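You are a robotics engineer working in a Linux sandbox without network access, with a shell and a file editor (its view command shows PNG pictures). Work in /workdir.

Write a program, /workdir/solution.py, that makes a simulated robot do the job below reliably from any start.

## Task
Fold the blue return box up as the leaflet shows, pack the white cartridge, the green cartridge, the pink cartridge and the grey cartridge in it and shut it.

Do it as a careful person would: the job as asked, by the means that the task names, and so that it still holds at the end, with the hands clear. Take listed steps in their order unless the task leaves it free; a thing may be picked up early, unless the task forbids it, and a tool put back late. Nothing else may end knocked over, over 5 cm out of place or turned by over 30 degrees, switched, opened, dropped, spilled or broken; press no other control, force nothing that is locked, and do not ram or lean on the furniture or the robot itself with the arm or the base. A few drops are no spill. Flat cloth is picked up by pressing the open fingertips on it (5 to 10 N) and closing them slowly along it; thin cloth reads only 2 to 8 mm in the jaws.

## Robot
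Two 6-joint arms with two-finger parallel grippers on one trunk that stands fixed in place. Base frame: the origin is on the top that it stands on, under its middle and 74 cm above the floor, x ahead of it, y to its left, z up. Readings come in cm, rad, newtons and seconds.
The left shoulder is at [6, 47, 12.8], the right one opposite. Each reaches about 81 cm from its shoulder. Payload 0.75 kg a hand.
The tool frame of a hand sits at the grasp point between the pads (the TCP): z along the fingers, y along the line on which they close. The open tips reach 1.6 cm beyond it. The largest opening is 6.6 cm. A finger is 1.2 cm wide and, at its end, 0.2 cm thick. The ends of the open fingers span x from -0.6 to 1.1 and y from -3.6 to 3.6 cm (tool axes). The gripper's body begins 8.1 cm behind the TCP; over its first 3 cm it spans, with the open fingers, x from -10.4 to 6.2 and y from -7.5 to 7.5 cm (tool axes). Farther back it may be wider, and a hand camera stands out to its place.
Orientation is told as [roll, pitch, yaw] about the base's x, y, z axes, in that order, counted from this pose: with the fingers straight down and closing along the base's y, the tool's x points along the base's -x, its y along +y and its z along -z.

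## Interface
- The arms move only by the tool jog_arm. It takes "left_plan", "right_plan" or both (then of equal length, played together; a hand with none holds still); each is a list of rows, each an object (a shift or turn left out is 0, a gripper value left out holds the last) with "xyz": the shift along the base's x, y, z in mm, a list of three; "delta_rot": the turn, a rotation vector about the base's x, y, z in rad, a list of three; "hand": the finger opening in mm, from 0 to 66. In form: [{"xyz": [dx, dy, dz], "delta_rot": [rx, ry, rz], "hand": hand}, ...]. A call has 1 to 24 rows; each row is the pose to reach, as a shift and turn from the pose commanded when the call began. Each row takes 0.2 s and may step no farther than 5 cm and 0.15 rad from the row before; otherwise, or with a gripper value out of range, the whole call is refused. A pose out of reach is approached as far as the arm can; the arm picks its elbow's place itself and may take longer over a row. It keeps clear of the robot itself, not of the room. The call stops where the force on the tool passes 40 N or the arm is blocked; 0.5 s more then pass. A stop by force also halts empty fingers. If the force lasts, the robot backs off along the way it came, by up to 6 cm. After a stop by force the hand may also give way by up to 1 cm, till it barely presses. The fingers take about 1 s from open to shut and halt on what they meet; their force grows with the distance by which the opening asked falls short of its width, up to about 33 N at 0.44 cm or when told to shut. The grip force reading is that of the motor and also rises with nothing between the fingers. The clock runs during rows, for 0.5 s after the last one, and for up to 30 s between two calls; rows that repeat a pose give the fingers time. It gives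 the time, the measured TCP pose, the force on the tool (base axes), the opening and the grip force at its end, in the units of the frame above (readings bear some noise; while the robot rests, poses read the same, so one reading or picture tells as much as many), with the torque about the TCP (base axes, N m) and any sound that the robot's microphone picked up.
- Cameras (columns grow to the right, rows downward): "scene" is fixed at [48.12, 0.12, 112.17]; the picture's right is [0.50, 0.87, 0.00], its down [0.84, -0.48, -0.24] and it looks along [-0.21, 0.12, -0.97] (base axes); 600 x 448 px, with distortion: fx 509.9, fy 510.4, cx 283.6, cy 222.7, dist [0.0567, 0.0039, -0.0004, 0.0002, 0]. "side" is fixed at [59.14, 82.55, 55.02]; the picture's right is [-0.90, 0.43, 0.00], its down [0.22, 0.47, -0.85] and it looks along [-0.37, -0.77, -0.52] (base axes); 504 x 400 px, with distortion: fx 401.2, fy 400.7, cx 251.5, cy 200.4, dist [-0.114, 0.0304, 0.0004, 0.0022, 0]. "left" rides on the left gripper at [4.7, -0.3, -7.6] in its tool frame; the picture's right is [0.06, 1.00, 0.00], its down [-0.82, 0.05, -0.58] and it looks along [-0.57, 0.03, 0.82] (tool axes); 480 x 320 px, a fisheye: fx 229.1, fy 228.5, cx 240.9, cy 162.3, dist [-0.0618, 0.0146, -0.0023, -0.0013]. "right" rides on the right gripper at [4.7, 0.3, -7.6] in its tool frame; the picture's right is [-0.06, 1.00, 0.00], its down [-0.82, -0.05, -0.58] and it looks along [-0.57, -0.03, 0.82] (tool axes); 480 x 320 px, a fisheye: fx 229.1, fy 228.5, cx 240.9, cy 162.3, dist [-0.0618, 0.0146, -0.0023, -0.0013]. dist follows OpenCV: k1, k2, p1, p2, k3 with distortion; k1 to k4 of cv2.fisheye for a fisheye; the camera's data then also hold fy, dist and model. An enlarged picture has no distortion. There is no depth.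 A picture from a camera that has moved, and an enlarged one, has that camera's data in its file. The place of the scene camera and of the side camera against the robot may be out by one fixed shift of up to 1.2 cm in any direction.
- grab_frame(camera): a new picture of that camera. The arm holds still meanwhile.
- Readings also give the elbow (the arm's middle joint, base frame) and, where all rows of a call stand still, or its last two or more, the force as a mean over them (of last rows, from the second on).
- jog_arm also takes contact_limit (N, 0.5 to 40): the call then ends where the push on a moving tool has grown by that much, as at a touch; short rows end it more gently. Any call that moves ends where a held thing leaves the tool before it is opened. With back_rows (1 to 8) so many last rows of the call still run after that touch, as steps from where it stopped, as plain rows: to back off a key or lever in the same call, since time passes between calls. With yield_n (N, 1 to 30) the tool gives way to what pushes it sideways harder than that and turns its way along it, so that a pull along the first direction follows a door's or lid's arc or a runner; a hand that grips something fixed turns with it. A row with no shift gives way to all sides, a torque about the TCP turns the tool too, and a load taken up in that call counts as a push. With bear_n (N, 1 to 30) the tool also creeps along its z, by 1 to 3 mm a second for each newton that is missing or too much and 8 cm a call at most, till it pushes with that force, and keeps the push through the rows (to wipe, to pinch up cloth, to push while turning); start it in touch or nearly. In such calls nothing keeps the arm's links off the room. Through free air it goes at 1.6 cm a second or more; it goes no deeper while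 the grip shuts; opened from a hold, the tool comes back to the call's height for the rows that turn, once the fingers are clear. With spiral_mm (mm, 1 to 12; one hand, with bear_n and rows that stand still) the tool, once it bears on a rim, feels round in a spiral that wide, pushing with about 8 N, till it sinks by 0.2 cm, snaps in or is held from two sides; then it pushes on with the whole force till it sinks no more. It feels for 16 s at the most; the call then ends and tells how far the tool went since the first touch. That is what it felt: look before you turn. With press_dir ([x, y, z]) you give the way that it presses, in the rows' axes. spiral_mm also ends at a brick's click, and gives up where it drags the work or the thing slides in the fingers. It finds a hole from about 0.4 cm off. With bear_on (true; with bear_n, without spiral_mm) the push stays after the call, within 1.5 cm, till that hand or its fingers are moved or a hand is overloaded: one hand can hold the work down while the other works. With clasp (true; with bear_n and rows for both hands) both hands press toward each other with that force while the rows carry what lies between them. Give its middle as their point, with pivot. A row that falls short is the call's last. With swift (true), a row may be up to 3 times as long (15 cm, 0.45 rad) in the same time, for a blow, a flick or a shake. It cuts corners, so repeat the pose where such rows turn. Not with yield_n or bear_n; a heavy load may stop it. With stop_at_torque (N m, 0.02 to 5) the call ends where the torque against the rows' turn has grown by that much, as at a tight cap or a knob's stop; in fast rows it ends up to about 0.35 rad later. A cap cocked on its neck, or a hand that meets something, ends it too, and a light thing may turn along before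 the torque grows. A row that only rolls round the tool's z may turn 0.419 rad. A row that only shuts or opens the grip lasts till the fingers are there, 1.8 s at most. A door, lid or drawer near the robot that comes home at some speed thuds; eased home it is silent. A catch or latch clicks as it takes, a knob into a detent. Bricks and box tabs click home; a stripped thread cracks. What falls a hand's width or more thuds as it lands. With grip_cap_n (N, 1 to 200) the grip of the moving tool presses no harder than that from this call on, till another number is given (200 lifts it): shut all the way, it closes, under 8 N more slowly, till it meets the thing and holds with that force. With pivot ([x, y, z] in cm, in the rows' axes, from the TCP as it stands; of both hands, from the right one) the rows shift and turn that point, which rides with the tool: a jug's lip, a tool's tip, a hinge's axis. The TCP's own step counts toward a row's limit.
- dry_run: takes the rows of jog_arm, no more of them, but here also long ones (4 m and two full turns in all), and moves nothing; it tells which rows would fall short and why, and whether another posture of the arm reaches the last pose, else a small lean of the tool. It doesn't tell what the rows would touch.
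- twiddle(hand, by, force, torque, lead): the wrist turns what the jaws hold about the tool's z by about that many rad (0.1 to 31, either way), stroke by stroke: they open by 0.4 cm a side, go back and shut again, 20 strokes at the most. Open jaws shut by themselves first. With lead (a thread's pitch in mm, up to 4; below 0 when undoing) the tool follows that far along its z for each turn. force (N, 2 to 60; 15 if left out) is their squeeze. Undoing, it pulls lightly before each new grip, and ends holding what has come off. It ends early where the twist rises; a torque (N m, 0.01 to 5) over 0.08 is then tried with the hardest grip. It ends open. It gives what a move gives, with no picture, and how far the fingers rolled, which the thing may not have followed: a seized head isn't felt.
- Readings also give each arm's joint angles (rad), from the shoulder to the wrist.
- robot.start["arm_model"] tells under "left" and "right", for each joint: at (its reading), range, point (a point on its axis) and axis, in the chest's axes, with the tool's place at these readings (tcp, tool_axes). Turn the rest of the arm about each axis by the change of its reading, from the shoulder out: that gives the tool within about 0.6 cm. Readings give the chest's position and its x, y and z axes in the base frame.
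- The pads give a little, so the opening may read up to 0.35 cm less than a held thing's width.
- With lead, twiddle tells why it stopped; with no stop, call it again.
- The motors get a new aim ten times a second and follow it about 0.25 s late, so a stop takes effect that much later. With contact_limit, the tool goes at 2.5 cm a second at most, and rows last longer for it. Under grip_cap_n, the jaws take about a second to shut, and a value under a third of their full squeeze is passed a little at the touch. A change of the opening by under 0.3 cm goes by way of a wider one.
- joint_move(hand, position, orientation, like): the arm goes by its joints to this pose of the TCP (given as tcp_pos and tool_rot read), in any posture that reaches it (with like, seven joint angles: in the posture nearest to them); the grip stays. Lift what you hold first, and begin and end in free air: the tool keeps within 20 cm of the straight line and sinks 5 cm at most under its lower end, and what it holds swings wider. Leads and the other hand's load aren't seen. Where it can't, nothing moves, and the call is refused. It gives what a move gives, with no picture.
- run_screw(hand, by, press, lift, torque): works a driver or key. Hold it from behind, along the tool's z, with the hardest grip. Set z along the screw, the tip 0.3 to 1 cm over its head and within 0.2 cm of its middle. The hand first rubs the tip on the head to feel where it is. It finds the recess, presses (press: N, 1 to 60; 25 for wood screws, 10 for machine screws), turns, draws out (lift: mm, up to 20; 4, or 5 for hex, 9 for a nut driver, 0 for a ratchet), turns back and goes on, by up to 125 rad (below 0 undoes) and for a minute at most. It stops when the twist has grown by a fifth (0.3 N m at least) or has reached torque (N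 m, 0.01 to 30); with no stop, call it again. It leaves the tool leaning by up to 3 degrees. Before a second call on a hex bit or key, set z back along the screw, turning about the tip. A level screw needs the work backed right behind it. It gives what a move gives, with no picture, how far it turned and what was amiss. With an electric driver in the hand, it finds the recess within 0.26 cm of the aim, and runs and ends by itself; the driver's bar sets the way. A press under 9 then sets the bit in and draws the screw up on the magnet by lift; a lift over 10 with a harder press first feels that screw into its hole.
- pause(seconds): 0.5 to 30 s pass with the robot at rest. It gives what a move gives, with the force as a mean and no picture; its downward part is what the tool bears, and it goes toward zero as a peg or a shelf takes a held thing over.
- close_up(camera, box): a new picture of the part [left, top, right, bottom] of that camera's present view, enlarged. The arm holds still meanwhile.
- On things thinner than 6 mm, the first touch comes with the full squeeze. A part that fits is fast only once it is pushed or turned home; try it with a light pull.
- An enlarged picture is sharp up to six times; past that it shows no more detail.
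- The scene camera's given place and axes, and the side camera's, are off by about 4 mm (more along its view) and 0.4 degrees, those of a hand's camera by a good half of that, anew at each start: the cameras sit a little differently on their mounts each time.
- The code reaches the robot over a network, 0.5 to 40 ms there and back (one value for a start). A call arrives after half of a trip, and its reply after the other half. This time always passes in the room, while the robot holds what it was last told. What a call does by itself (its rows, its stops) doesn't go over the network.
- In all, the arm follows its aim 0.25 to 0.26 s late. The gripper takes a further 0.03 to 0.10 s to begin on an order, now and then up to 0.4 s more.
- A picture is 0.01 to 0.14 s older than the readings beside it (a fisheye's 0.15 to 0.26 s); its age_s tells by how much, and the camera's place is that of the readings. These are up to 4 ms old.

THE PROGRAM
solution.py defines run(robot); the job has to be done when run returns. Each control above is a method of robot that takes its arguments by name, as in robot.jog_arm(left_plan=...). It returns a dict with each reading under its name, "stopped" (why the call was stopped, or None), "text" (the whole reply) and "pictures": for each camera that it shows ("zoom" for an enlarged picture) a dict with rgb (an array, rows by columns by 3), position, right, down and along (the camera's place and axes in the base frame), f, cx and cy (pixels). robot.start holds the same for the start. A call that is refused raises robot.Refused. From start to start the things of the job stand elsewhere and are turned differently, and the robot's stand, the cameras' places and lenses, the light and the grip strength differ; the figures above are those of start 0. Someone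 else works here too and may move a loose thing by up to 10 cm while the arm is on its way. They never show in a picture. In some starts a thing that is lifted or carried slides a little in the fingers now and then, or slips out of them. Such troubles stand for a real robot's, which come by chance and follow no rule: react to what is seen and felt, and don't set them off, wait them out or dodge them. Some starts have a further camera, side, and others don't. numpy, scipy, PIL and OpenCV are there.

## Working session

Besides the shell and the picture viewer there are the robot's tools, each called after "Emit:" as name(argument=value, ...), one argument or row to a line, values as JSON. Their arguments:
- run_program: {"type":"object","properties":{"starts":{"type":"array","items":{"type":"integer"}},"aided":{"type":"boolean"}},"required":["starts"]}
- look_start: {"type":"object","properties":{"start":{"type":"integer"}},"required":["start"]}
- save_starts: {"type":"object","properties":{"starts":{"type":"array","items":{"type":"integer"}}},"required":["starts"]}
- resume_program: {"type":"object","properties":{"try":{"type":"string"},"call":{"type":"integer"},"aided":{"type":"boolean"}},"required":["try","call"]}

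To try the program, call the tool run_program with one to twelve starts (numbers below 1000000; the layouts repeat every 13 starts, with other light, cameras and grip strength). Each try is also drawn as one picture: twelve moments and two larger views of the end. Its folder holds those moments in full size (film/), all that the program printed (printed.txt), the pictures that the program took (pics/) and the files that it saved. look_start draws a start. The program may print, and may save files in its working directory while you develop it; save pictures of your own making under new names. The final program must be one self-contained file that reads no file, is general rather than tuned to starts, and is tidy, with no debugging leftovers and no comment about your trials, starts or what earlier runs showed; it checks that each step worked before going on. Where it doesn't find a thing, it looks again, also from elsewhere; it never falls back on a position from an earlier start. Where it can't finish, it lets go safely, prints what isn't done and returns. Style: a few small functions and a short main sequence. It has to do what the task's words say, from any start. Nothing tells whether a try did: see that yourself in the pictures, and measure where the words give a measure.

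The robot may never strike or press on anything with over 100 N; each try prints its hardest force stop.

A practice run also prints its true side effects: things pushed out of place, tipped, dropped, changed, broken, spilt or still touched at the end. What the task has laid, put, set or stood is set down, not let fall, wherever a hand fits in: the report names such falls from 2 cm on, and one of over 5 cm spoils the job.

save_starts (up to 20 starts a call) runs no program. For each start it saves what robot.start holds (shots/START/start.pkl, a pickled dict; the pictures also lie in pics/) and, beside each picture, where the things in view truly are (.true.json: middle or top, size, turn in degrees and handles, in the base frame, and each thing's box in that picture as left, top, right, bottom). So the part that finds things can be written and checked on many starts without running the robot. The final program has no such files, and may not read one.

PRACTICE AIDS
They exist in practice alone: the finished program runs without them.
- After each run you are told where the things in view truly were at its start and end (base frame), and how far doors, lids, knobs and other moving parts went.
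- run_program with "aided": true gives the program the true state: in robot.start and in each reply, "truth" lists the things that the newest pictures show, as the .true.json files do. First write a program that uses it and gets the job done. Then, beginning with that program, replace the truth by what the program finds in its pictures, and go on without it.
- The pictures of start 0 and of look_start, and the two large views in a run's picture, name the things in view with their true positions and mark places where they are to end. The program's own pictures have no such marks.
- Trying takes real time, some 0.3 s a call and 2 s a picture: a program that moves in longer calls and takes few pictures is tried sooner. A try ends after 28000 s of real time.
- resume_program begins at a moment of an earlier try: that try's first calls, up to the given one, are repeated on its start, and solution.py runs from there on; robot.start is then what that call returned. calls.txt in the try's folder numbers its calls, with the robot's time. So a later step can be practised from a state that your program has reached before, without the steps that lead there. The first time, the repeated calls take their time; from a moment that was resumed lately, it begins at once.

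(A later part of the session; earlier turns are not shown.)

Emit:
run_program(
  starts=[56,57,58,59,60,61,62,63,64,65,66,67],
)

```text
start 56: the program ran to its end; ended at 1123 s after 789 calls; force stops 0; side effects: none; picture: runs/098_start56/film.png
truly, at the start (base frame, cm): blue return box middle [24.5, -1.9, 0.2], turned 71.0 degrees; white cartridge middle [17.7, 34.9, 1.5], turned -85.0 degrees; blue return box inside top [24.1, -1.8, 0.3], turned 71.0 degrees; green cartridge middle [24.4, 35.1, 1.5], turned -91.0 degrees; pink cartridge middle [31.1, 35.3, 1.5], turned -85.0 degrees; grey cartridge middle [37.8, 35.5, 1.5], turned -91.0 degrees; small filter tray middle [27.7, 35.2, 0.6], turned -88.0 degrees; blue return box left front ear middle [29.1, -17.8, 0.2], turned to -0.0 degrees (shut 90.0, open 0.0); blue return box left inner wall middle [17.5, -21.7, 0.2], turned to 0.0 degrees (shut 90.0, open 0.0); blue return box right inner wall middle [31.4, 17.8, 0.2], turned to 0.0 degrees (shut 90.0, open 0.0); blue return box left wall top middle [18.7, -18.4, 0.2], turned to 0.0 degrees (shut 90.0, open 0.0); blue return box right wall top middle [30.3, 14.6, 0.2], turned to 0.0 degrees (shut 90.0, open 0.0); blue return box left outer wall middle [19.8, -15.1, 0.2], turned to 0.0 degrees (shut 90.0, open 0.0); blue return box right outer wall middle [29.1, 11.3, 0.2], turned to 0.0 degrees (shut 90.0, open 0.0); blue return box right back ear middle [19.8, 14.0, 0.2], turned to 0.0 degrees (shut 90.0, open 0.0)
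truly, at the end (base frame, cm): blue return box middle [24.4, -3.7, 0.2], turned 82.0 degrees; white cartridge middle [21.0, -8.6, 1.4], turned -5.0 degrees; blue return box inside top [24.0, -3.6, 0.3], turned 82.0 degrees; green cartridge middle [21.4, -1.8, 1.4], turned -5.0 degrees; pink cartridge middle [26.8, -5.9, 1.4], turned -5.0 degrees; grey cartridge middle [27.4, 0.9, 1.4], turned -6.0 degrees; small filter tray middle [27.7, 35.2, 0.6], turned -88.0 degrees; blue return box left wall top middle [22.9, -14.1, 6.4], turned to 93.7 degrees (shut 90.0, open 0.0); blue return box left front ear middle [26.6, -14.6, 3.2], turned to 89.6 degrees (shut 90.0, open 0.0); blue return box left outer wall middle [22.9, -14.4, 3.3], turned to 89.6 degrees (shut 90.0, open 0.0); blue return box left inner wall middle [23.0, -13.7, 3.3], turned to 85.7 degrees (shut 90.0, open 0.0); blue return box left lid wing middle [23.1, -13.1, 3.9], turned to 94.7 degrees (shut 90.0, open 0.0); blue return box left back ear middle [19.3, -13.6, 3.1], turned to 89.6 degrees (shut 90.0, open 0.0); blue return box right wall top middle [25.9, 6.7, 6.4], turned to 91.9 degrees (shut 90.0, open 0.0); blue return box right outer wall middle [25.9, 7.1, 3.3], turned to 89.6 degrees (shut 90.0, open 0.0); blue return box right back ear middle [22.3, 7.2, 3.1], turned to 89.6 degrees (shut 90.0, open 0.0)
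truly, parts that move: blue return box left front ear turns from 90 (shut) to 0 (open) degrees: -0 at the start, -16.1 to 106.5 on the way, 89.6 at the end; blue return box left inner wall turns from 90 (shut) to 0 (open) degrees: 0 at the start, 0 to 110.6 on the way, 85.7 at the end; blue return box right inner wall turns from 90 (shut) to 0 (open) degrees: 0 at the start, 0 to 110.4 on the way, 87.5 at the end; blue return box left wall top turns from 90 (shut) to 0 (open) degrees: 0 at the start, -0.5 to 98.7 on the way, 93.7 at the end; blue return box right wall top turns from 90 (shut) to 0 (open) degrees: 0 at the start, 0 to 98 on the way, 91.9 at the end; blue return box left outer wall turns from 90 (shut) to 0 (open) degrees: 0 at the start, -2.4 to 91.1 on the way, 89.6 at the end; blue return box right outer wall turns from 90 (shut) to 0 (open) degrees: 0 at the start, -0.1 to 91.1 on the way, 89.6 at the end; blue return box right back ear turns from 90 (shut) to 0 (open) degrees: 0 at the start, -20 to 124.4 on the way, 89.6 at the end
Trying again: the flat box did not slide to its place.

start 57: the program ran to its end; ended at 1061 s after 759 calls; force stops 0; side effects: none; picture: runs/098_start57/film.png
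truly, at the start (base frame, cm): blue return box middle [24.2, -4.3, 0.2], turned 99.0 degrees; white cartridge middle [29.7, 25.7, 1.5], turned 16.0 degrees; blue return box inside top [23.8, -4.4, 0.3], turned 99.0 degrees; green cartridge middle [28.2, 32.3, 1.5], turned 10.0 degrees; pink cartridge middle [26.7, 38.8, 1.5], turned 16.0 degrees; grey cartridge middle [25.2, 45.3, 1.5], turned 10.0 degrees; blue return box left inner wall middle [27.6, -25.0, 0.2], turned to 0.0 degrees (shut 90.0, open 0.0); small filter tray middle [27.5, 35.5, 0.6], turned 13.0 degrees; blue return box left wall top middle [27.0, -21.6, 0.2], turned to 0.0 degrees (shut 90.0, open 0.0); blue return box left front ear middle [35.9, -16.1, 0.2], turned to -0.0 degrees (shut 90.0, open 0.0); blue return box left outer wall middle [26.5, -18.1, 0.2], turned to 0.0 degrees (shut 90.0, open 0.0); blue return box left back ear middle [16.8, -19.2, 0.2], turned to 0.0 degrees (shut 90.0, open 0.0); blue return box right inner wall middle [20.8, 16.3, 0.2], turned to 0.0 degrees (shut 90.0, open 0.0)
truly, at the end (base frame, cm): blue return box middle [24.7, -4.0, 0.2], turned 84.0 degrees; white cartridge middle [21.7, -8.9, 1.4], turned -4.0 degrees; blue return box inside top [24.3, -3.9, 0.3], turned 84.0 degrees; green cartridge middle [22.0, -1.7, 1.4], turned -5.0 degrees; pink cartridge middle [27.4, -5.9, 1.4], turned -5.0 degrees; grey cartridge middle [28.1, 1.0, 1.4], turned -5.0 degrees; small filter tray middle [27.5, 35.5, 0.6], turned 13.0 degrees; blue return box left wall top middle [23.5, -14.4, 6.4], turned to 92.8 degrees (shut 90.0, open 0.0); blue return box left outer wall middle [23.5, -14.8, 3.3], turned to 89.6 degrees (shut 90.0, open 0.0); blue return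 box left front ear middle [27.2, -14.8, 3.2], turned to 89.6 degrees (shut 90.0, open 0.0); blue return box left inner wall middle [23.5, -14.1, 3.3], turned to 86.5 degrees (shut 90.0, open 0.0); blue return box left lid wing middle [23.7, -13.4, 3.9], turned to 94.4 degrees (shut 90.0, open 0.0); blue return box left back ear middle [19.9, -14.0, 3.1], turned to 89.6 degrees (shut 90.0, open 0.0); blue return box right wall top middle [25.9, 6.5, 6.5], turned to 90.3 degrees (shut 90.0, open 0.0); blue return box right outer wall middle [25.9, 6.8, 3.3], turned to 89.6 degrees (shut 90.0, open 0.0); blue return box right back ear middle [22.3, 6.9, 3.1], turned to 89.6 degrees (shut 90.0, open 0.0)
truly, parts that move: blue return box left inner wall turns from 90 (shut) to 0 (open) degrees: 0 at the start, 0 to 112.1 on the way, 86.5 at the end; blue return box left wall top turns from 90 (shut) to 0 (open) degrees: 0 at the start, -0.4 to 98.3 on the way, 92.8 at the end; blue return box left front ear turns from 90 (shut) to 0 (open) degrees: -0 at the start, -18.4 to 131 on the way, 89.6 at the end; blue return box left outer wall turns from 90 (shut) to 0 (open) degrees: 0 at the start, -3.9 to 90.8 on the way, 89.6 at the end; blue return box left back ear turns from 90 (shut) to 0 (open) degrees: 0 at the start, -8.8 to 124.8 on the way, 89.6 at the end; blue return box right inner wall turns from 90 (shut) to 0 (open) degrees: 0 at the start, 0 to 111.8 on the way, 89.1 at the end; blue return box left lid wing turns from 90 (shut) to 0 (open) degrees: 0 at the start, 0 to 172 on the way, 94.4 at the end; blue return box front wall turns from 90 (shut) to 0 (open) degrees: 0 at the start, 0 to 92.1 on the way, 89.1 at the end
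Trying again: the flat box did not slide to its place.

start 58: the program ran to its end; ended at 598 s after 428 calls; force stops 1, the hardest at 40 N; side effects: none; picture: runs/098_start58/film.png
truly, at the start (base frame, cm): blue return box middle [26.6, -2.1, 0.2], turned 98.0 degrees; white cartridge middle [36.8, 40.4, 1.5], turned 115.0 degrees; blue return box inside top [26.2, -2.2, 0.3], turned 98.0 degrees; green cartridge middle [30.6, 37.9, 1.5], turned 109.0 degrees; pink cartridge middle [24.4, 35.3, 1.5], turned 115.0 degrees; grey cartridge middle [18.2, 32.8, 1.5], turned 109.0 degrees; small filter tray middle [27.5, 36.6, 0.6], turned 112.0 degrees; blue return box left inner wall middle [29.6, -22.8, 0.2], turned to 0.0 degrees (shut 90.0, open 0.0); blue return box left wall top middle [29.1, -19.4, 0.2], turned to 0.0 degrees (shut 90.0, open 0.0); blue return box left outer wall middle [28.6, -16.0, 0.2], turned to 0.0 degrees (shut 90.0, open 0.0); blue return box left front ear middle [38.1, -14.1, 0.2], turned to -0.0 degrees (shut 90.0, open 0.0); blue return box right inner wall middle [23.6, 18.6, 0.2], turned to 0.0 degrees (shut 90.0, open 0.0); blue return box left back ear middle [18.9, -16.8, 0.2], turned to 0.0 degrees (shut 90.0, open 0.0); blue return box right wall top middle [24.1, 15.2, 0.2], turned to 0.0 degrees (shut 90.0, open 0.0); blue return box right front ear middle [34.3, 12.6, 0.2], turned to -0.0 degrees (shut 90.0, open 0.0); blue return box right outer wall middle [24.6, 11.7, 0.2], turned to 0.0 degrees (shut 90.0, open 0.0)
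truly, at the end (base frame, cm): blue return box middle [29.7, -5.5, 0.2], turned 88.0 degrees; white cartridge middle [36.8, 40.4, 1.5], turned 115.0 degrees; blue return box inside top [29.3, -5.4, 0.3], turned 88.0 degrees; green cartridge middle [30.6, 37.9, 1.5], turned 109.0 degrees; pink cartridge middle [24.4, 35.3, 1.5], turned 115.0 degrees; grey cartridge middle [18.2, 32.8, 1.5], turned 109.0 degrees; small filter tray middle [27.5, 36.6, 0.6], turned 112.0 degrees; blue return box left inner wall middle [28.8, -26.4, 0.2], turned to 0.1 degrees (shut 90.0, open 0.0); blue return box left lid wing middle [17.7, -17.0, 12.2], turned to -0.7 degrees (shut 90.0, open 0.0); blue return box left wall top middle [29.0, -22.9, 0.2], turned to -0.1 degrees (shut 90.0, open 0.0); blue return box left back ear middle [24.1, -16.9, 4.0], turned to 66.2 degrees (shut 90.0, open 0.0); blue return box left outer wall middle [29.1, -19.4, 0.2], turned to 0.6 degrees (shut 90.0, open 0.0); blue return box left front ear middle [33.5, -17.0, 3.6], turned to 73.2 degrees (shut 90.0, open 0.0); blue return box right lid wing middle [18.8, 7.0, 12.2], turned to 0.8 degrees (shut 90.0, open 0.0); blue return box right wall top middle [30.3, 9.4, 5.4], turned to 28.2 degrees (shut 90.0, open 0.0); blue return box tuck flap middle [14.7, -4.9, 20.6], turned to -0.0 degrees (shut 90.0, open 0.0)
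truly, parts that move: blue return box left inner wall turns from 90 (shut) to 0 (open) degrees: 0 at the start, 0 to 2.3 on the way, 0.1 at the end; blue return box left wall top turns from 90 (shut) to 0 (open) degrees: 0 at the start, -0.5 to 1.3 on the way, -0.1 at the end; blue return box left outer wall turns from 90 (shut) to 0 (open) degrees: 0 at the start, -4.7 to 3.3 on the way, 0.6 at the end; blue return box left front ear turns from 90 (shut) to 0 (open) degrees: -0 at the start, -19.2 to 131.6 on the way, 73.2 at the end; blue return box right inner wall turns from 90 (shut) to 0 (open) degrees: 0 at the start, -35.8 to 134.9 on the way, 75.9 at the end; blue return box left back ear turns from 90 (shut) to 0 (open) degrees: 0 at the start, -10.5 to 123.5 on the way, 66.2 at the end; blue return box right wall top turns from 90 (shut) to 0 (open) degrees: 0 at the start, -10.6 to 59.6 on the way, 28.2 at the end; blue return box right front ear turns from 90 (shut) to 0 (open) degrees: -0 at the start, -21 to 90.2 on the way, 88.3 at the end
Trying again: the flat box did not slide to its place.
Trying again: the end flap does not stay up.
Trying again: the end wall springs open.
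Trying again: the end wall springs open.
Stopped: the end wall springs open. Not done: the left end wall, the right end wall, packing, the lid's wings, shutting the lid.

start 59: the program ran to its end; ended at 1069 s after 768 calls; force stops 0; side effects: none; picture: runs/098_start59/film.png
truly, at the start (base frame, cm): blue return box middle [26.3, -7.9, 0.2], turned 114.0 degrees; white cartridge middle [30.5, 45.3, 1.5], turned 150.0 degrees; blue return box inside top [25.9, -8.1, 0.3], turned 114.0 degrees; green cartridge middle [26.9, 39.7, 1.5], turned 144.0 degrees; pink cartridge middle [23.3, 34.0, 1.5], turned 150.0 degrees; grey cartridge middle [19.7, 28.4, 1.5], turned 144.0 degrees; blue return box right front ear middle [29.7, 8.3, 0.2], turned to -0.0 degrees (shut 90.0, open 0.0); blue return box front wall middle [35.2, -4.0, 0.2], turned to 0.0 degrees (shut 90.0, open 0.0); blue return box right outer wall middle [20.7, 4.9, 0.2], turned to 0.0 degrees (shut 90.0, open 0.0); blue return box right wall top middle [19.3, 8.1, 0.2], turned to 0.0 degrees (shut 90.0, open 0.0); blue return box right inner wall middle [17.9, 11.2, 0.2], turned to 0.0 degrees (shut 90.0, open 0.0); small filter tray middle [25.1, 36.8, 0.6], turned 147.0 degrees; blue return box right back ear middle [12.0, 0.5, 0.2], turned to 0.0 degrees (shut 90.0, open 0.0); blue return box back wall middle [17.3, -11.9, 0.2], turned to -0.0 degrees (shut 90.0, open 0.0); blue return box left front ear middle [40.6, -16.4, 0.2], turned to -0.0 degrees (shut 90.0, open 0.0); blue return box left outer wall middle [31.9, -20.8, 0.2], turned to 0.0 degrees (shut 90.0, open 0.0)
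truly, at the end (base frame, cm): blue return box middle [25.8, -4.7, 0.2], turned 85.0 degrees; white cartridge middle [22.3, -10.1, 1.4], turned 179.0 degrees; blue return box inside top [25.4, -4.7, 0.3], turned 85.0 degrees; green cartridge middle [22.6, -3.4, 1.4], turned 177.0 degrees; pink cartridge middle [28.6, -6.9, 1.4], turned 178.0 degrees; grey cartridge middle [28.4, -0.1, 1.4], turned 176.0 degrees; small filter tray middle [25.1, 36.8, 0.6], turned 147.0 degrees; blue return box left wall top middle [25.0, -15.2, 6.4], turned to 93.3 degrees (shut 90.0, open 0.0); blue return box left outer wall middle [25.0, -15.5, 3.3], turned to 89.6 degrees (shut 90.0, open 0.0); blue return box left front ear middle [28.7, -15.5, 3.2], turned to 89.6 degrees (shut 90.0, open 0.0); blue return box left inner wall middle [25.0, -14.8, 3.3], turned to 86.1 degrees (shut 90.0, open 0.0); blue return box left lid wing middle [25.1, -14.1, 3.9], turned to 96.2 degrees (shut 90.0, open 0.0); blue return box left back ear middle [21.4, -14.9, 3.1], turned to 89.6 degrees (shut 90.0, open 0.0); blue return box right wall top middle [26.7, 5.8, 6.4], turned to 91.0 degrees (shut 90.0, open 0.0); blue return box right outer wall middle [26.7, 6.1, 3.3], turned to 89.6 degrees (shut 90.0, open 0.0); blue return box right back ear middle [23.1, 6.1, 3.1], turned to 89.6 degrees (shut 90.0, open 0.0)
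truly, parts that move: blue return box right front ear turns from 90 (shut) to 0 (open) degrees: -0 at the start, -19.7 to 110 on the way, 89.6 at the end; blue return box front wall turns from 90 (shut) to 0 (open) degrees: 0 at the start, 0 to 92.1 on the way, 89.2 at the end; blue return box right outer wall turns from 90 (shut) to 0 (open) degrees: 0 at the start, -1.1 to 91.1 on the way, 89.6 at the end; blue return box right wall top turns from 90 (shut) to 0 (open) degrees: 0 at the start, -0.6 to 98.6 on the way, 91 at the end; blue return box right inner wall turns from 90 (shut) to 0 (open) degrees: 0 at the start, 0 to 111.6 on the way, 88.4 at the end; blue return box right back ear turns from 90 (shut) to 0 (open) degrees: 0 at the start, -22.4 to 124.4 on the way, 89.6 at the end; blue return box back wall turns from 90 (shut) to 0 (open) degrees: -0 at the start, -0 to 91.9 on the way, 91.1 at the end; blue return box left front ear turns from 90 (shut) to 0 (open) degrees: -0 at the start, -15.7 to 96.8 on the way, 89.6 at the end

start 60: the program ran to its end; ended at 1096 s after 784 calls; force stops 0; side effects: none; picture: runs/098_start60/film.png
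truly, at the start (base frame, cm): blue return box middle [26.2, -9.1, 0.2], turned 93.0 degrees; white cartridge middle [3.0, 21.6, 1.5], turned -58.0 degrees; blue return box inside top [25.8, -9.1, 0.3], turned 93.0 degrees; green cartridge middle [8.9, 24.9, 1.5], turned -64.0 degrees; pink cartridge middle [14.7, 28.2, 1.5], turned -58.0 degrees; grey cartridge middle [20.6, 31.5, 1.5], turned -64.0 degrees; blue return box left inner wall middle [27.3, -30.0, 0.2], turned to 0.0 degrees (shut 90.0, open 0.0); blue return box left wall top middle [27.1, -26.5, 0.2], turned to 0.0 degrees (shut 90.0, open 0.0); blue return box left front ear middle [36.6, -22.0, 0.2], turned to -0.0 degrees (shut 90.0, open 0.0); blue return box left outer wall middle [26.9, -23.1, 0.2], turned to 0.0 degrees (shut 90.0, open 0.0); small filter tray middle [11.8, 26.5, 0.6], turned -61.0 degrees; blue return box right inner wall middle [25.0, 11.8, 0.2], turned to 0.0 degrees (shut 90.0, open 0.0); blue return box left back ear middle [17.3, -23.1, 0.2], turned to 0.0 degrees (shut 90.0, open 0.0); blue return box right wall top middle [25.2, 8.4, 0.2], turned to 0.0 degrees (shut 90.0, open 0.0); blue return box right outer wall middle [25.4, 4.9, 0.2], turned to 0.0 degrees (shut 90.0, open 0.0); blue return box right front ear middle [35.0, 4.9, 0.2], turned to -0.0 degrees (shut 90.0, open 0.0)
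truly, at the end (base frame, cm): blue return box middle [26.2, -4.3, 0.2], turned 84.0 degrees; white cartridge middle [23.3, -9.3, 1.4], turned -4.0 degrees; blue return box inside top [25.9, -4.3, 0.3], turned 84.0 degrees; green cartridge middle [23.4, -2.6, 1.4], turned -6.0 degrees; pink cartridge middle [28.6, -6.4, 1.4], turned -5.0 degrees; grey cartridge middle [29.2, 0.1, 1.4], turned -6.0 degrees; small filter tray middle [11.8, 26.5, 0.6], turned -61.0 degrees; blue return box left wall top middle [25.2, -14.8, 6.4], turned to 93.6 degrees (shut 90.0, open 0.0); blue return box left outer wall middle [25.2, -15.1, 3.3], turned to 89.6 degrees (shut 90.0, open 0.0); blue return box left front ear middle [28.9, -15.2, 3.2], turned to 89.6 degrees (shut 90.0, open 0.0); blue return box left inner wall middle [25.3, -14.4, 3.3], turned to 85.7 degrees (shut 90.0, open 0.0); blue return box left lid wing middle [25.4, -13.9, 3.9], turned to 93.7 degrees (shut 90.0, open 0.0); blue return box left back ear middle [21.6, -14.5, 3.1], turned to 89.6 degrees (shut 90.0, open 0.0); blue return box right wall top middle [27.3, 6.1, 6.4], turned to 92.0 degrees (shut 90.0, open 0.0); blue return box right outer wall middle [27.3, 6.5, 3.3], turned to 89.6 degrees (shut 90.0, open 0.0); blue return box right back ear middle [23.7, 6.5, 3.1], turned to 89.6 degrees (shut 90.0, open 0.0)
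truly, parts that move: blue return box left inner wall turns from 90 (shut) to 0 (open) degrees: 0 at the start, 0 to 110.9 on the way, 85.7 at the end; blue return box left wall top turns from 90 (shut) to 0 (open) degrees: 0 at the start, -0.6 to 98.3 on the way, 93.6 at the end; blue return box left front ear turns from 90 (shut) to 0 (open) degrees: -0 at the start, -16.6 to 115.1 on the way, 89.6 at the end; blue return box left outer wall turns from 90 (shut) to 0 (open) degrees: 0 at the start, -4.5 to 90.5 on the way, 89.6 at the end; blue return box right inner wall turns from 90 (shut) to 0 (open) degrees: 0 at the start, 0 to 112.5 on the way, 87.3 at the end; blue return box left back ear turns from 90 (shut) to 0 (open) degrees: 0 at the start, -12.4 to 122.4 on the way, 89.6 at the end; blue return box right wall top turns from 90 (shut) to 0 (open) degrees: 0 at the start, -0.1 to 98.3 on the way, 92 at the end; blue return box right outer wall turns from 90 (shut) to 0 (open) degrees: 0 at the start, -0.1 to 91.1 on the way, 89.6 at the end
Trying again: the ear has not come up.
Trying again: the cartridge is no longer where it was.

start 61: the program ran to its end; ended at 592 s after 395 calls; force stops 0; side effects: none; picture: runs/098_start61/film.png
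truly, at the start (base frame, cm): blue return box middle [25.5, -5.5, 0.2], turned 64.0 degrees; white cartridge middle [30.4, 46.5, 1.5], turned 166.0 degrees; blue return box inside top [25.1, -5.4, 0.3], turned 64.0 degrees; green cartridge middle [28.5, 40.1, 1.5], turned 160.0 degrees; pink cartridge middle [26.6, 33.7, 1.5], turned 166.0 degrees; grey cartridge middle [24.6, 27.3, 1.5], turned 160.0 degrees; blue return box right outer wall middle [31.5, 7.1, 0.2], turned to 0.0 degrees (shut 90.0, open 0.0); blue return box right wall top middle [33.0, 10.2, 0.2], turned to 0.0 degrees (shut 90.0, open 0.0); blue return box right back ear middle [22.6, 10.8, 0.2], turned to 0.0 degrees (shut 90.0, open 0.0); blue return box right front ear middle [40.0, 2.4, 0.2], turned to -0.0 degrees (shut 90.0, open 0.0); blue return box back wall middle [16.6, -1.3, 0.2], turned to -0.0 degrees (shut 90.0, open 0.0); blue return box front wall middle [34.3, -9.8, 0.2], turned to 0.0 degrees (shut 90.0, open 0.0); blue return box right inner wall middle [34.5, 13.3, 0.2], turned to 0.0 degrees (shut 90.0, open 0.0); small filter tray middle [27.5, 36.9, 0.6], turned 163.0 degrees; blue return box right lid wing middle [13.0, 13.8, 0.2], turned to 0.0 degrees (shut 90.0, open 0.0); blue return box lid middle [7.9, 2.9, 0.2], turned to -0.0 degrees (shut 90.0, open 0.0)
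truly, at the end (base frame, cm): blue return box middle [29.8, -9.7, 0.2], turned 77.0 degrees; white cartridge middle [30.4, 46.5, 1.5], turned 166.0 degrees; blue return box inside top [29.4, -9.6, 0.3], turned 77.0 degrees; green cartridge middle [28.5, 40.1, 1.5], turned 160.0 degrees; pink cartridge middle [26.6, 33.7, 1.5], turned 166.0 degrees; grey cartridge middle [24.6, 27.3, 1.5], turned 160.0 degrees; small filter tray middle [27.5, 36.9, 0.6], turned 163.0 degrees; blue return box left inner wall middle [25.1, -30.1, 0.2], turned to 0.0 degrees (shut 90.0, open 0.0); blue return box left lid wing middle [15.8, -18.9, 12.2], turned to 1.7 degrees (shut 90.0, open 0.0); blue return box left wall top middle [25.9, -26.8, 0.2], turned to -0.1 degrees (shut 90.0, open 0.0); blue return box left front ear middle [32.2, -21.3, 4.0], turned to 84.9 degrees (shut 90.0, open 0.0); blue return box left outer wall middle [26.6, -23.4, 0.2], turned to 0.1 degrees (shut 90.0, open 0.0); blue return box left back ear middle [22.4, -19.3, 4.1], turned to 80.6 degrees (shut 90.0, open 0.0); blue return box tuck flap middle [15.0, -6.3, 20.5], turned to -0.0 degrees (shut 90.0, open 0.0); blue return box lid middle [18.5, -7.1, 12.0], turned to -1.0 degrees (shut 90.0, open 0.0); blue return box right lid wing middle [21.1, 4.6, 12.1], turned to -1.3 degrees (shut 90.0, open 0.0)
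truly, parts that move: blue return box right outer wall turns from 90 (shut) to 0 (open) degrees: 0 at the start, -0.5 to 91.1 on the way, 51.4 at the end; blue return box right wall top turns from 90 (shut) to 0 (open) degrees: 0 at the start, 0 to 50 on the way, 24.1 at the end; blue return box right back ear turns from 90 (shut) to 0 (open) degrees: 0 at the start, -20.8 to 123.7 on the way, 89.3 at the end; blue return box right front ear turns from 90 (shut) to 0 (open) degrees: -0 at the start, -20.1 to 113.3 on the way, 86.3 at the end; blue return box back wall turns from 90 (shut) to 0 (open) degrees: -0 at the start, -0 to 92 on the way, 68.1 at the end; blue return box front wall turns from 90 (shut) to 0 (open) degrees: 0 at the start, 0 to 92.1 on the way, 68.9 at the end; blue return box right inner wall turns from 90 (shut) to 0 (open) degrees: 0 at the start, 0 to 109.5 on the way, 62.2 at the end; blue return box right lid wing turns from 90 (shut) to 0 (open) degrees: 0 at the start, -5.3 to 1.4 on the way, -1.3 at the end
Trying again: the end wall's tabs have not clicked home.
Trying again: the end wall's tabs have not clicked home.
Stopped: the end wall springs open. Not done: the left end wall, the right end wall, packing, the lid's wings, shutting the lid.

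start 62: the program ran to its end; ended at 1044 s after 755 calls; force stops 0; side effects: none; picture: runs/098_start62/film.png
truly, at the start (base frame, cm): blue return box middle [27.6, -6.5, 0.2], turned 124.0 degrees; white cartridge middle [21.9, 26.1, 1.5], turned -39.0 degrees; blue return box inside top [27.3, -6.8, 0.3], turned 124.0 degrees; green cartridge middle [26.4, 31.1, 1.5], turned -45.0 degrees; pink cartridge middle [30.8, 36.1, 1.5], turned -39.0 degrees; grey cartridge middle [35.3, 41.1, 1.5], turned -45.0 degrees; small filter tray middle [28.6, 33.6, 0.6], turned -42.0 degrees; blue return box left inner wall middle [39.3, -23.9, 0.2], turned to 0.0 degrees (shut 90.0, open 0.0); blue return box left wall top middle [37.4, -21.1, 0.2], turned to 0.0 degrees (shut 90.0, open 0.0); blue return box left back ear middle [27.1, -23.1, 0.2], turned to 0.0 degrees (shut 90.0, open 0.0); blue return box left lid wing middle [18.1, -27.5, 0.2], turned to 0.0 degrees (shut 90.0, open 0.0); blue return box left outer wall middle [35.4, -18.2, 0.2], turned to 0.0 degrees (shut 90.0, open 0.0); blue return box left front ear middle [43.2, -12.3, 0.2], turned to -0.0 degrees (shut 90.0, open 0.0); blue return box right front ear middle [28.1, 10.0, 0.2], turned to -0.0 degrees (shut 90.0, open 0.0)
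truly, at the end (base frame, cm): blue return box middle [25.6, -3.4, 0.2], turned 84.0 degrees; white cartridge middle [22.5, -8.1, 1.4], turned -3.0 degrees; blue return box inside top [25.2, -3.3, 0.3], turned 84.0 degrees; green cartridge middle [22.8, -1.7, 1.4], turned -4.0 degrees; pink cartridge middle [28.5, 1.2, 1.4], turned -6.0 degrees; grey cartridge middle [28.0, -4.8, 1.4], turned -5.0 degrees; small filter tray middle [28.6, 33.6, 0.6], turned -42.0 degrees; blue return box left wall top middle [24.5, -13.8, 6.4], turned to 93.5 degrees (shut 90.0, open 0.0); blue return box left outer wall middle [24.5, -14.2, 3.3], turned to 89.6 degrees (shut 90.0, open 0.0); blue return box left front ear middle [28.2, -14.2, 3.2], turned to 89.6 degrees (shut 90.0, open 0.0); blue return box left inner wall middle [24.6, -13.5, 3.3], turned to 85.9 degrees (shut 90.0, open 0.0); blue return box left lid wing middle [24.7, -12.8, 3.9], turned to 95.1 degrees (shut 90.0, open 0.0); blue return box left back ear middle [21.0, -13.5, 3.1], turned to 89.6 degrees (shut 90.0, open 0.0); blue return box right wall top middle [26.8, 7.1, 6.4], turned to 92.0 degrees (shut 90.0, open 0.0); blue return box right outer wall middle [26.8, 7.4, 3.3], turned to 89.6 degrees (shut 90.0, open 0.0); blue return box lid middle [25.6, -3.4, 6.2], turned to 90.9 degrees (shut 90.0, open 0.0)
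truly, parts that move: blue return box left inner wall turns from 90 (shut) to 0 (open) degrees: 0 at the start, 0 to 111.5 on the way, 85.9 at the end; blue return box left wall top turns from 90 (shut) to 0 (open) degrees: 0 at the start, -0.4 to 99.7 on the way, 93.5 at the end; blue return box left back ear turns from 90 (shut) to 0 (open) degrees: 0 at the start, -8.6 to 121.4 on the way, 89.6 at the end; blue return box left lid wing turns from 90 (shut) to 0 (open) degrees: 0 at the start, -1.3 to 172 on the way, 95.1 at the end; blue return box left outer wall turns from 90 (shut) to 0 (open) degrees: 0 at the start, -4.5 to 90.6 on the way, 89.6 at the end; blue return box left front ear turns from 90 (shut) to 0 (open) degrees: -0 at the start, -18.9 to 90.8 on the way, 89.6 at the end; blue return box right front ear turns from 90 (shut) to 0 (open) degrees: -0 at the start, -21.9 to 110.2 on the way, 89.6 at the end; blue return box back wall turns from 90 (shut) to 0 (open) degrees: -0 at the start, -0 to 92 on the way, 91.1 at the end

start 63: the program ran to its end; ended at 1075 s after 762 calls; force stops 0; side effects: none; picture: runs/098_start63/film.png
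truly, at the start (base frame, cm): blue return box middle [24.8, -9.1, 0.2], turned 115.0 degrees; white cartridge middle [13.1, 33.0, 1.5], turned -82.0 degrees; blue return box inside top [24.4, -9.3, 0.3], turned 115.0 degrees; green cartridge middle [19.8, 33.7, 1.5], turned -88.0 degrees; pink cartridge middle [26.5, 34.3, 1.5], turned -82.0 degrees; grey cartridge middle [33.2, 34.9, 1.5], turned -88.0 degrees; blue return box front wall middle [33.6, -5.0, 0.2], turned to 0.0 degrees (shut 90.0, open 0.0); blue return box right front ear middle [27.9, 7.2, 0.2], turned to -0.0 degrees (shut 90.0, open 0.0); blue return box right outer wall middle [18.9, 3.6, 0.2], turned to 0.0 degrees (shut 90.0, open 0.0); blue return box right wall top middle [17.4, 6.7, 0.2], turned to 0.0 degrees (shut 90.0, open 0.0); blue return box right inner wall middle [15.9, 9.8, 0.2], turned to 0.0 degrees (shut 90.0, open 0.0); blue return box right back ear middle [10.3, -1.0, 0.2], turned to 0.0 degrees (shut 90.0, open 0.0); blue return box back wall middle [15.9, -13.3, 0.2], turned to -0.0 degrees (shut 90.0, open 0.0); blue return box left front ear middle [39.2, -17.3, 0.2], turned to -0.0 degrees (shut 90.0, open 0.0); small filter tray middle [23.2, 34.0, 0.6], turned -85.0 degrees; blue return box left outer wall middle [30.7, -21.8, 0.2], turned to 0.0 degrees (shut 90.0, open 0.0)
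truly, at the end (base frame, cm): blue return box middle [26.2, -4.9, 0.2], turned 83.0 degrees; white cartridge middle [23.2, -10.1, 1.4], turned -3.0 degrees; blue return box inside top [25.8, -4.9, 0.3], turned 83.0 degrees; green cartridge middle [23.4, -3.1, 1.4], turned -4.0 degrees; pink cartridge middle [28.5, -7.2, 1.4], turned -5.0 degrees; grey cartridge middle [29.3, -0.2, 1.4], turned -5.0 degrees; small filter tray middle [23.2, 34.0, 0.6], turned -85.0 degrees; blue return box left wall top middle [25.0, -15.4, 6.4], turned to 93.4 degrees (shut 90.0, open 0.0); blue return box left outer wall middle [25.0, -15.7, 3.3], turned to 89.6 degrees (shut 90.0, open 0.0); blue return box left front ear middle [28.7, -15.8, 3.2], turned to 89.6 degrees (shut 90.0, open 0.0); blue return box left inner wall middle [25.0, -15.0, 3.3], turned to 86.0 degrees (shut 90.0, open 0.0); blue return box left lid wing middle [25.2, -14.4, 3.9], turned to 94.3 degrees (shut 90.0, open 0.0); blue return box left back ear middle [21.4, -15.0, 3.1], turned to 89.6 degrees (shut 90.0, open 0.0); blue return box right wall top middle [27.4, 5.5, 6.4], turned to 91.7 degrees (shut 90.0, open 0.0); blue return box right outer wall middle [27.5, 5.8, 3.3], turned to 89.6 degrees (shut 90.0, open 0.0); blue return box right back ear middle [23.9, 5.9, 3.1], turned to 89.6 degrees (shut 90.0, open 0.0)
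truly, parts that move: blue return box front wall turns from 90 (shut) to 0 (open) degrees: 0 at the start, 0 to 92.1 on the way, 89.1 at the end; blue return box right front ear turns from 90 (shut) to 0 (open) degrees: -0 at the start, -20.5 to 116.8 on the way, 89.6 at the end; blue return box right outer wall turns from 90 (shut) to 0 (open) degrees: 0 at the start, -0.2 to 91.3 on the way, 89.6 at the end; blue return box right wall top turns from 90 (shut) to 0 (open) degrees: 0 at the start, 0 to 98.1 on the way, 91.7 at the end; blue return box right inner wall turns from 90 (shut) to 0 (open) degrees: 0 at the start, 0 to 111.8 on the way, 87.7 at the end; blue return box right back ear turns from 90 (shut) to 0 (open) degrees: 0 at the start, -22.6 to 124.6 on the way, 89.6 at the end; blue return box back wall turns from 90 (shut) to 0 (open) degrees: -0 at the start, -0 to 92 on the way, 91.2 at the end; blue return box left front ear turns from 90 (shut) to 0 (open) degrees: -0 at the start, -18.2 to 127.8 on the way, 89.6 at the end

start 64: the program ran to its end; ended at 551 s after 387 calls; force stops 0; side effects: none; picture: runs/098_start64/film.png
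truly, at the start (base frame, cm): blue return box middle [23.8, -3.0, 0.2], turned 84.0 degrees; white cartridge middle [25.3, 32.2, 1.5], turned 99.0 degrees; blue return box inside top [23.4, -2.9, 0.3], turned 84.0 degrees; green cartridge middle [18.7, 31.5, 1.5], turned 93.0 degrees; pink cartridge middle [12.0, 30.8, 1.5], turned 99.0 degrees; grey cartridge middle [5.4, 30.1, 1.5], turned 93.0 degrees; blue return box left inner wall middle [21.6, -23.8, 0.2], turned to 0.0 degrees (shut 90.0, open 0.0); blue return box left front ear middle [32.0, -17.4, 0.2], turned to -0.0 degrees (shut 90.0, open 0.0); blue return box left wall top middle [21.9, -20.4, 0.2], turned to 0.0 degrees (shut 90.0, open 0.0); small filter tray middle [15.3, 31.1, 0.6], turned 96.0 degrees; blue return box right inner wall middle [25.9, 17.8, 0.2], turned to 0.0 degrees (shut 90.0, open 0.0); blue return box left outer wall middle [22.3, -16.9, 0.2], turned to 0.0 degrees (shut 90.0, open 0.0); blue return box right wall top middle [25.6, 14.4, 0.2], turned to 0.0 degrees (shut 90.0, open 0.0); blue return box right front ear middle [34.8, 9.4, 0.2], turned to -0.0 degrees (shut 90.0, open 0.0); blue return box right outer wall middle [25.2, 10.9, 0.2], turned to 0.0 degrees (shut 90.0, open 0.0)
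truly, at the end (base frame, cm): blue return box middle [30.0, -4.7, 0.2], turned 86.0 degrees; white cartridge middle [25.3, 32.2, 1.5], turned 99.0 degrees; blue return box inside top [29.6, -4.7, 0.3], turned 86.0 degrees; green cartridge middle [18.7, 31.5, 1.5], turned 93.0 degrees; pink cartridge middle [12.0, 30.8, 1.5], turned 99.0 degrees; grey cartridge middle [5.4, 30.1, 1.5], turned 93.0 degrees; blue return box left inner wall middle [28.4, -25.6, 0.2], turned to 0.1 degrees (shut 90.0, open 0.0); small filter tray middle [15.3, 31.1, 0.6], turned 96.0 degrees; blue return box left lid wing middle [17.9, -15.9, 12.3], turned to 1.3 degrees (shut 90.0, open 0.0); blue return box left wall top middle [28.6, -22.2, 0.2], turned to -0.1 degrees (shut 90.0, open 0.0); blue return box left back ear middle [23.9, -16.0, 3.9], turned to 65.4 degrees (shut 90.0, open 0.0); blue return box left front ear middle [33.4, -16.6, 3.6], turned to 69.1 degrees (shut 90.0, open 0.0); blue return box left outer wall middle [28.9, -18.7, 0.2], turned to 0.2 degrees (shut 90.0, open 0.0); blue return box right lid wing middle [19.7, 8.2, 12.3], turned to -1.4 degrees (shut 90.0, open 0.0); blue return box right wall top middle [31.1, 10.0, 5.4], turned to 43.6 degrees (shut 90.0, open 0.0); blue return box tuck flap middle [15.6, -3.6, 20.8], turned to -0.0 degrees (shut 90.0, open 0.0)
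truly, parts that move: blue return box left inner wall turns from 90 (shut) to 0 (open) degrees: 0 at the start, 0 to 2 on the way, 0.1 at the end; blue return box left front ear turns from 90 (shut) to 0 (open) degrees: -0 at the start, -15.8 to 122.2 on the way, 69.1 at the end; blue return box left wall top turns from 90 (shut) to 0 (open) degrees: 0 at the start, -0.4 to 1.2 on the way, -0.1 at the end; blue return box right inner wall turns from 90 (shut) to 0 (open) degrees: 0 at the start, 0 to 113.2 on the way, 75.4 at the end; blue return box left outer wall turns from 90 (shut) to 0 (open) degrees: 0 at the start, -4.2 to 10.3 on the way, 0.2 at the end; blue return box right wall top turns from 90 (shut) to 0 (open) degrees: 0 at the start, -0.5 to 78.6 on the way, 43.6 at the end; blue return box right front ear turns from 90 (shut) to 0 (open) degrees: -0 at the start, -20.1 to 110.3 on the way, 88.9 at the end; blue return box right outer wall turns from 90 (shut) to 0 (open) degrees: 0 at the start, -0.3 to 91.1 on the way, 77 at the end
Trying again: the end wall springs open.
Trying again: the end wall springs open.
Stopped: the end wall springs open. Not done: the left end wall, the right end wall, packing, the lid's wings, shutting the lid.

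start 65: the program ran to its end; ended at 589 s after 414 calls; force stops 0; side effects: none; picture: runs/098_start65/film.png
truly, at the start (base frame, cm): blue return box middle [26.3, -10.1, 0.2], turned 69.0 degrees; white cartridge middle [33.4, 44.7, 1.5], turned 168.0 degrees; blue return box inside top [26.0, -9.9, 0.3], turned 69.0 degrees; green cartridge middle [31.7, 38.2, 1.5], turned 162.0 degrees; pink cartridge middle [30.0, 31.8, 1.5], turned 168.0 degrees; grey cartridge middle [28.3, 25.3, 1.5], turned 162.0 degrees; blue return box right outer wall middle [31.3, 3.0, 0.2], turned to 0.0 degrees (shut 90.0, open 0.0); blue return box right wall top middle [32.6, 6.2, 0.2], turned to 0.0 degrees (shut 90.0, open 0.0); blue return box right back ear middle [22.1, 6.0, 0.2], turned to 0.0 degrees (shut 90.0, open 0.0); blue return box right inner wall middle [33.8, 9.5, 0.2], turned to 0.0 degrees (shut 90.0, open 0.0); blue return box right front ear middle [40.2, -0.9, 0.2], turned to -0.0 degrees (shut 90.0, open 0.0); blue return box back wall middle [17.2, -6.6, 0.2], turned to -0.0 degrees (shut 90.0, open 0.0); blue return box front wall middle [35.5, -13.6, 0.2], turned to 0.0 degrees (shut 90.0, open 0.0); blue return box right lid wing middle [12.3, 8.2, 0.2], turned to 0.0 degrees (shut 90.0, open 0.0); blue return box lid middle [8.2, -3.1, 0.2], turned to -0.0 degrees (shut 90.0, open 0.0); blue return box left outer wall middle [21.3, -23.2, 0.2], turned to 0.0 degrees (shut 90.0, open 0.0)
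truly, at the end (base frame, cm): blue return box middle [30.9, -2.9, 0.2], turned 83.0 degrees; white cartridge middle [33.4, 44.7, 1.5], turned 168.0 degrees; blue return box inside top [30.5, -2.8, 0.3], turned 83.0 degrees; green cartridge middle [31.7, 38.2, 1.5], turned 162.0 degrees; pink cartridge middle [30.0, 31.8, 1.5], turned 168.0 degrees; grey cartridge middle [28.3, 25.3, 1.5], turned 162.0 degrees; small filter tray middle [30.9, 35.0, 0.6], turned 165.0 degrees; blue return box left inner wall middle [28.3, -23.6, 0.3], turned to -0.0 degrees (shut 90.0, open 0.0); blue return box left lid wing middle [18.2, -13.4, 12.2], turned to 0.5 degrees (shut 90.0, open 0.0); blue return box left wall top middle [28.7, -20.2, 0.2], turned to -0.0 degrees (shut 90.0, open 0.0); blue return box left front ear middle [34.1, -15.6, 3.6], turned to 54.8 degrees (shut 90.0, open 0.0); blue return box left back ear middle [24.1, -14.1, 3.9], turned to 58.8 degrees (shut 90.0, open 0.0); blue return box left outer wall middle [29.2, -16.8, 0.2], turned to 0.8 degrees (shut 90.0, open 0.0); blue return box right lid wing middle [21.2, 10.5, 12.2], turned to 1.0 degrees (shut 90.0, open 0.0); blue return box right wall top middle [32.8, 11.8, 5.4], turned to 33.0 degrees (shut 90.0, open 0.0); blue return box right inner wall middle [32.5, 8.9, 6.7], turned to 77.6 degrees (shut 90.0, open 0.0)
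truly, parts that move: blue return box right outer wall turns from 90 (shut) to 0 (open) degrees: 0 at the start, -1.2 to 91.2 on the way, 51.6 at the end; blue return box right wall top turns from 90 (shut) to 0 (open) degrees: 0 at the start, -0.2 to 60 on the way, 33 at the end; blue return box right back ear turns from 90 (shut) to 0 (open) degrees: 0 at the start, -23.5 to 125.5 on the way, 88.5 at the end; blue return box right inner wall turns from 90 (shut) to 0 (open) degrees: 0 at the start, 0 to 140.2 on the way, 77.6 at the end; blue return box right front ear turns from 90 (shut) to 0 (open) degrees: -0 at the start, -20.1 to 116.1 on the way, 89.3 at the end; blue return box back wall turns from 90 (shut) to 0 (open) degrees: -0 at the start, -0 to 91 on the way, 69 at the end; blue return box front wall turns from 90 (shut) to 0 (open) degrees: 0 at the start, 0 to 92.1 on the way, 79.5 at the end; blue return box right lid wing turns from 90 (shut) to 0 (open) degrees: 0 at the start, 0 to 1.4 on the way, 1 at the end
Trying again: the end wall springs open.
Trying again: the end wall springs open.
Stopped: the end wall springs open. Not done: the left end wall, the right end wall, packing, the lid's wings, shutting the lid.

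start 66: the program ran to its end; ended at 1076 s after 753 calls; force stops 0; side effects: none; picture: runs/098_start66/film.png
truly, at the start (base frame, cm): blue return box middle [24.1, -5.6, 0.2], turned 91.0 degrees; white cartridge middle [12.6, 25.0, 1.5], turned -71.0 degrees; blue return box inside top [23.7, -5.6, 0.3], turned 91.0 degrees; green cartridge middle [19.0, 26.8, 1.5], turned -77.0 degrees; pink cartridge middle [25.5, 28.7, 1.5], turned -71.0 degrees; grey cartridge middle [31.9, 30.5, 1.5], turned -77.0 degrees; blue return box left inner wall middle [24.7, -26.5, 0.2], turned to 0.0 degrees (shut 90.0, open 0.0); blue return box left wall top middle [24.6, -23.0, 0.2], turned to 0.0 degrees (shut 90.0, open 0.0); blue return box left front ear middle [34.1, -18.8, 0.2], turned to -0.0 degrees (shut 90.0, open 0.0); small filter tray middle [22.3, 27.8, 0.6], turned -74.0 degrees; blue return box left outer wall middle [24.5, -19.6, 0.2], turned to 0.0 degrees (shut 90.0, open 0.0); blue return box left back ear middle [14.8, -19.3, 0.2], turned to 0.0 degrees (shut 90.0, open 0.0); blue return box right inner wall middle [23.6, 15.4, 0.2], turned to 0.0 degrees (shut 90.0, open 0.0)
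truly, at the end (base frame, cm): blue return box middle [27.6, -5.4, 0.2], turned 86.0 degrees; white cartridge middle [24.9, -10.4, 1.4], turned -2.0 degrees; blue return box inside top [27.2, -5.3, 0.3], turned 86.0 degrees; green cartridge middle [24.8, -3.4, 1.4], turned -4.0 degrees; pink cartridge middle [30.8, -0.9, 1.4], turned -3.0 degrees; grey cartridge middle [30.4, -7.0, 1.4], turned -3.0 degrees; small filter tray middle [22.3, 27.8, 0.6], turned -74.0 degrees; blue return box left wall top middle [26.9, -15.9, 6.4], turned to 93.3 degrees (shut 90.0, open 0.0); blue return box left outer wall middle [26.9, -16.2, 3.3], turned to 89.6 degrees (shut 90.0, open 0.0); blue return box left front ear middle [30.6, -16.1, 3.2], turned to 89.6 degrees (shut 90.0, open 0.0); blue return box left inner wall middle [26.9, -15.5, 3.3], turned to 86.1 degrees (shut 90.0, open 0.0); blue return box left back ear middle [23.3, -15.6, 3.1], turned to 89.6 degrees (shut 90.0, open 0.0); blue return box left lid wing middle [27.0, -14.8, 3.9], turned to 95.9 degrees (shut 90.0, open 0.0); blue return box right wall top middle [28.3, 5.1, 6.4], turned to 91.8 degrees (shut 90.0, open 0.0); blue return box lid middle [27.6, -5.4, 6.2], turned to 90.9 degrees (shut 90.0, open 0.0); blue return box right outer wall middle [28.3, 5.5, 3.3], turned to 89.6 degrees (shut 90.0, open 0.0)
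truly, parts that move: blue return box left inner wall turns from 90 (shut) to 0 (open) degrees: 0 at the start, 0 to 109.6 on the way, 86.1 at the end; blue return box left wall top turns from 90 (shut) to 0 (open) degrees: 0 at the start, -0.4 to 98.4 on the way, 93.3 at the end; blue return box left front ear turns from 90 (shut) to 0 (open) degrees: -0 at the start, -14.3 to 120.1 on the way, 89.6 at the end; blue return box left outer wall turns from 90 (shut) to 0 (open) degrees: 0 at the start, -3.1 to 90.5 on the way, 89.6 at the end; blue return box left back ear turns from 90 (shut) to 0 (open) degrees: 0 at the start, -8.3 to 123.8 on the way, 89.6 at the end; blue return box right inner wall turns from 90 (shut) to 0 (open) degrees: 0 at the start, 0 to 111 on the way, 87.6 at the end; blue return box left lid wing turns from 90 (shut) to 0 (open) degrees: 0 at the start, -1.4 to 172 on the way, 95.9 at the end; blue return box back wall turns from 90 (shut) to 0 (open) degrees: -0 at the start, -0 to 92.1 on the way, 91.2 at the end

start 67: the program ran to its end; ended at 1096 s after 786 calls; force stops 1, the hardest at 40 N; side effects: none; picture: runs/098_start67/film.png
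truly, at the start (base frame, cm): blue return box middle [22.8, -6.9, 0.2], turned 80.0 degrees; white cartridge middle [34.0, 44.6, 1.5], turned -175.0 degrees; blue return box inside top [22.4, -6.8, 0.3], turned 80.0 degrees; green cartridge middle [34.2, 37.9, 1.5], turned 179.0 degrees; pink cartridge middle [34.5, 31.2, 1.5], turned -175.0 degrees; grey cartridge middle [34.7, 24.5, 1.5], turned 179.0 degrees; small filter tray middle [34.4, 34.6, 0.6], turned -178.0 degrees; blue return box left front ear middle [30.1, -21.8, 0.2], turned to -0.0 degrees (shut 90.0, open 0.0); blue return box left inner wall middle [19.3, -27.5, 0.2], turned to 0.0 degrees (shut 90.0, open 0.0); blue return box left wall top middle [19.9, -24.1, 0.2], turned to 0.0 degrees (shut 90.0, open 0.0); blue return box left outer wall middle [20.4, -20.7, 0.2], turned to 0.0 degrees (shut 90.0, open 0.0); blue return box right inner wall middle [26.2, 13.7, 0.2], turned to 0.0 degrees (shut 90.0, open 0.0); blue return box front wall middle [32.4, -8.5, 0.2], turned to 0.0 degrees (shut 90.0, open 0.0)
truly, at the end (base frame, cm): blue return box middle [25.9, -4.5, 0.2], turned 78.0 degrees; white cartridge middle [22.4, -9.6, 1.4], turned 172.0 degrees; blue return box inside top [25.5, -4.5, 0.3], turned 78.0 degrees; green cartridge middle [23.8, -2.8, 1.4], turned 172.0 degrees; pink cartridge middle [28.5, -7.2, 1.4], turned 171.0 degrees; grey cartridge middle [29.7, -0.2, 1.4], turned 170.0 degrees; small filter tray middle [34.4, 34.6, 0.6], turned -178.0 degrees; blue return box left wall top middle [23.7, -14.8, 6.4], turned to 93.2 degrees (shut 90.0, open 0.0); blue return box left front ear middle [27.3, -15.6, 3.2], turned to 89.6 degrees (shut 90.0, open 0.0); blue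 return box left outer wall middle [23.6, -15.2, 3.3], turned to 89.6 degrees (shut 90.0, open 0.0); blue return box left inner wall middle [23.8, -14.5, 3.3], turned to 86.1 degrees (shut 90.0, open 0.0); blue return box left lid wing middle [24.0, -13.8, 3.9], turned to 95.8 degrees (shut 90.0, open 0.0); blue return box left back ear middle [20.2, -14.1, 3.1], turned to 89.6 degrees (shut 90.0, open 0.0); blue return box right wall top middle [28.1, 5.7, 6.5], turned to 90.3 degrees (shut 90.0, open 0.0); blue return box right back ear middle [24.6, 6.5, 3.1], turned to 89.6 degrees (shut 90.0, open 0.0); blue return box right outer wall middle [28.2, 6.1, 3.3], turned to 89.6 degrees (shut 90.0, open 0.0)
truly, parts that move: blue return box left front ear turns from 90 (shut) to 0 (open) degrees: -0 at the start, -14.1 to 107.3 on the way, 89.6 at the end; blue return box left inner wall turns from 90 (shut) to 0 (open) degrees: 0 at the start, -0.1 to 110.5 on the way, 86.1 at the end; blue return box left wall top turns from 90 (shut) to 0 (open) degrees: 0 at the start, -0.4 to 98.4 on the way, 93.2 at the end; blue return box left outer wall turns from 90 (shut) to 0 (open) degrees: 0 at the start, -4.2 to 90.9 on the way, 89.6 at the end; blue return box right inner wall turns from 90 (shut) to 0 (open) degrees: 0 at the start, 0 to 110.3 on the way, 89 at the end; blue return box front wall turns from 90 (shut) to 0 (open) degrees: 0 at the start, 0 to 92 on the way, 89.1 at the end; blue return box left back ear turns from 90 (shut) to 0 (open) degrees: 0 at the start, -8.3 to 126 on the way, 89.6 at the end; blue return box left lid wing turns from 90 (shut) to 0 (open) degrees: 0 at the start, 0 to 172 on the way, 95.8 at the end
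Trying again: the end flap does not stay up.
```

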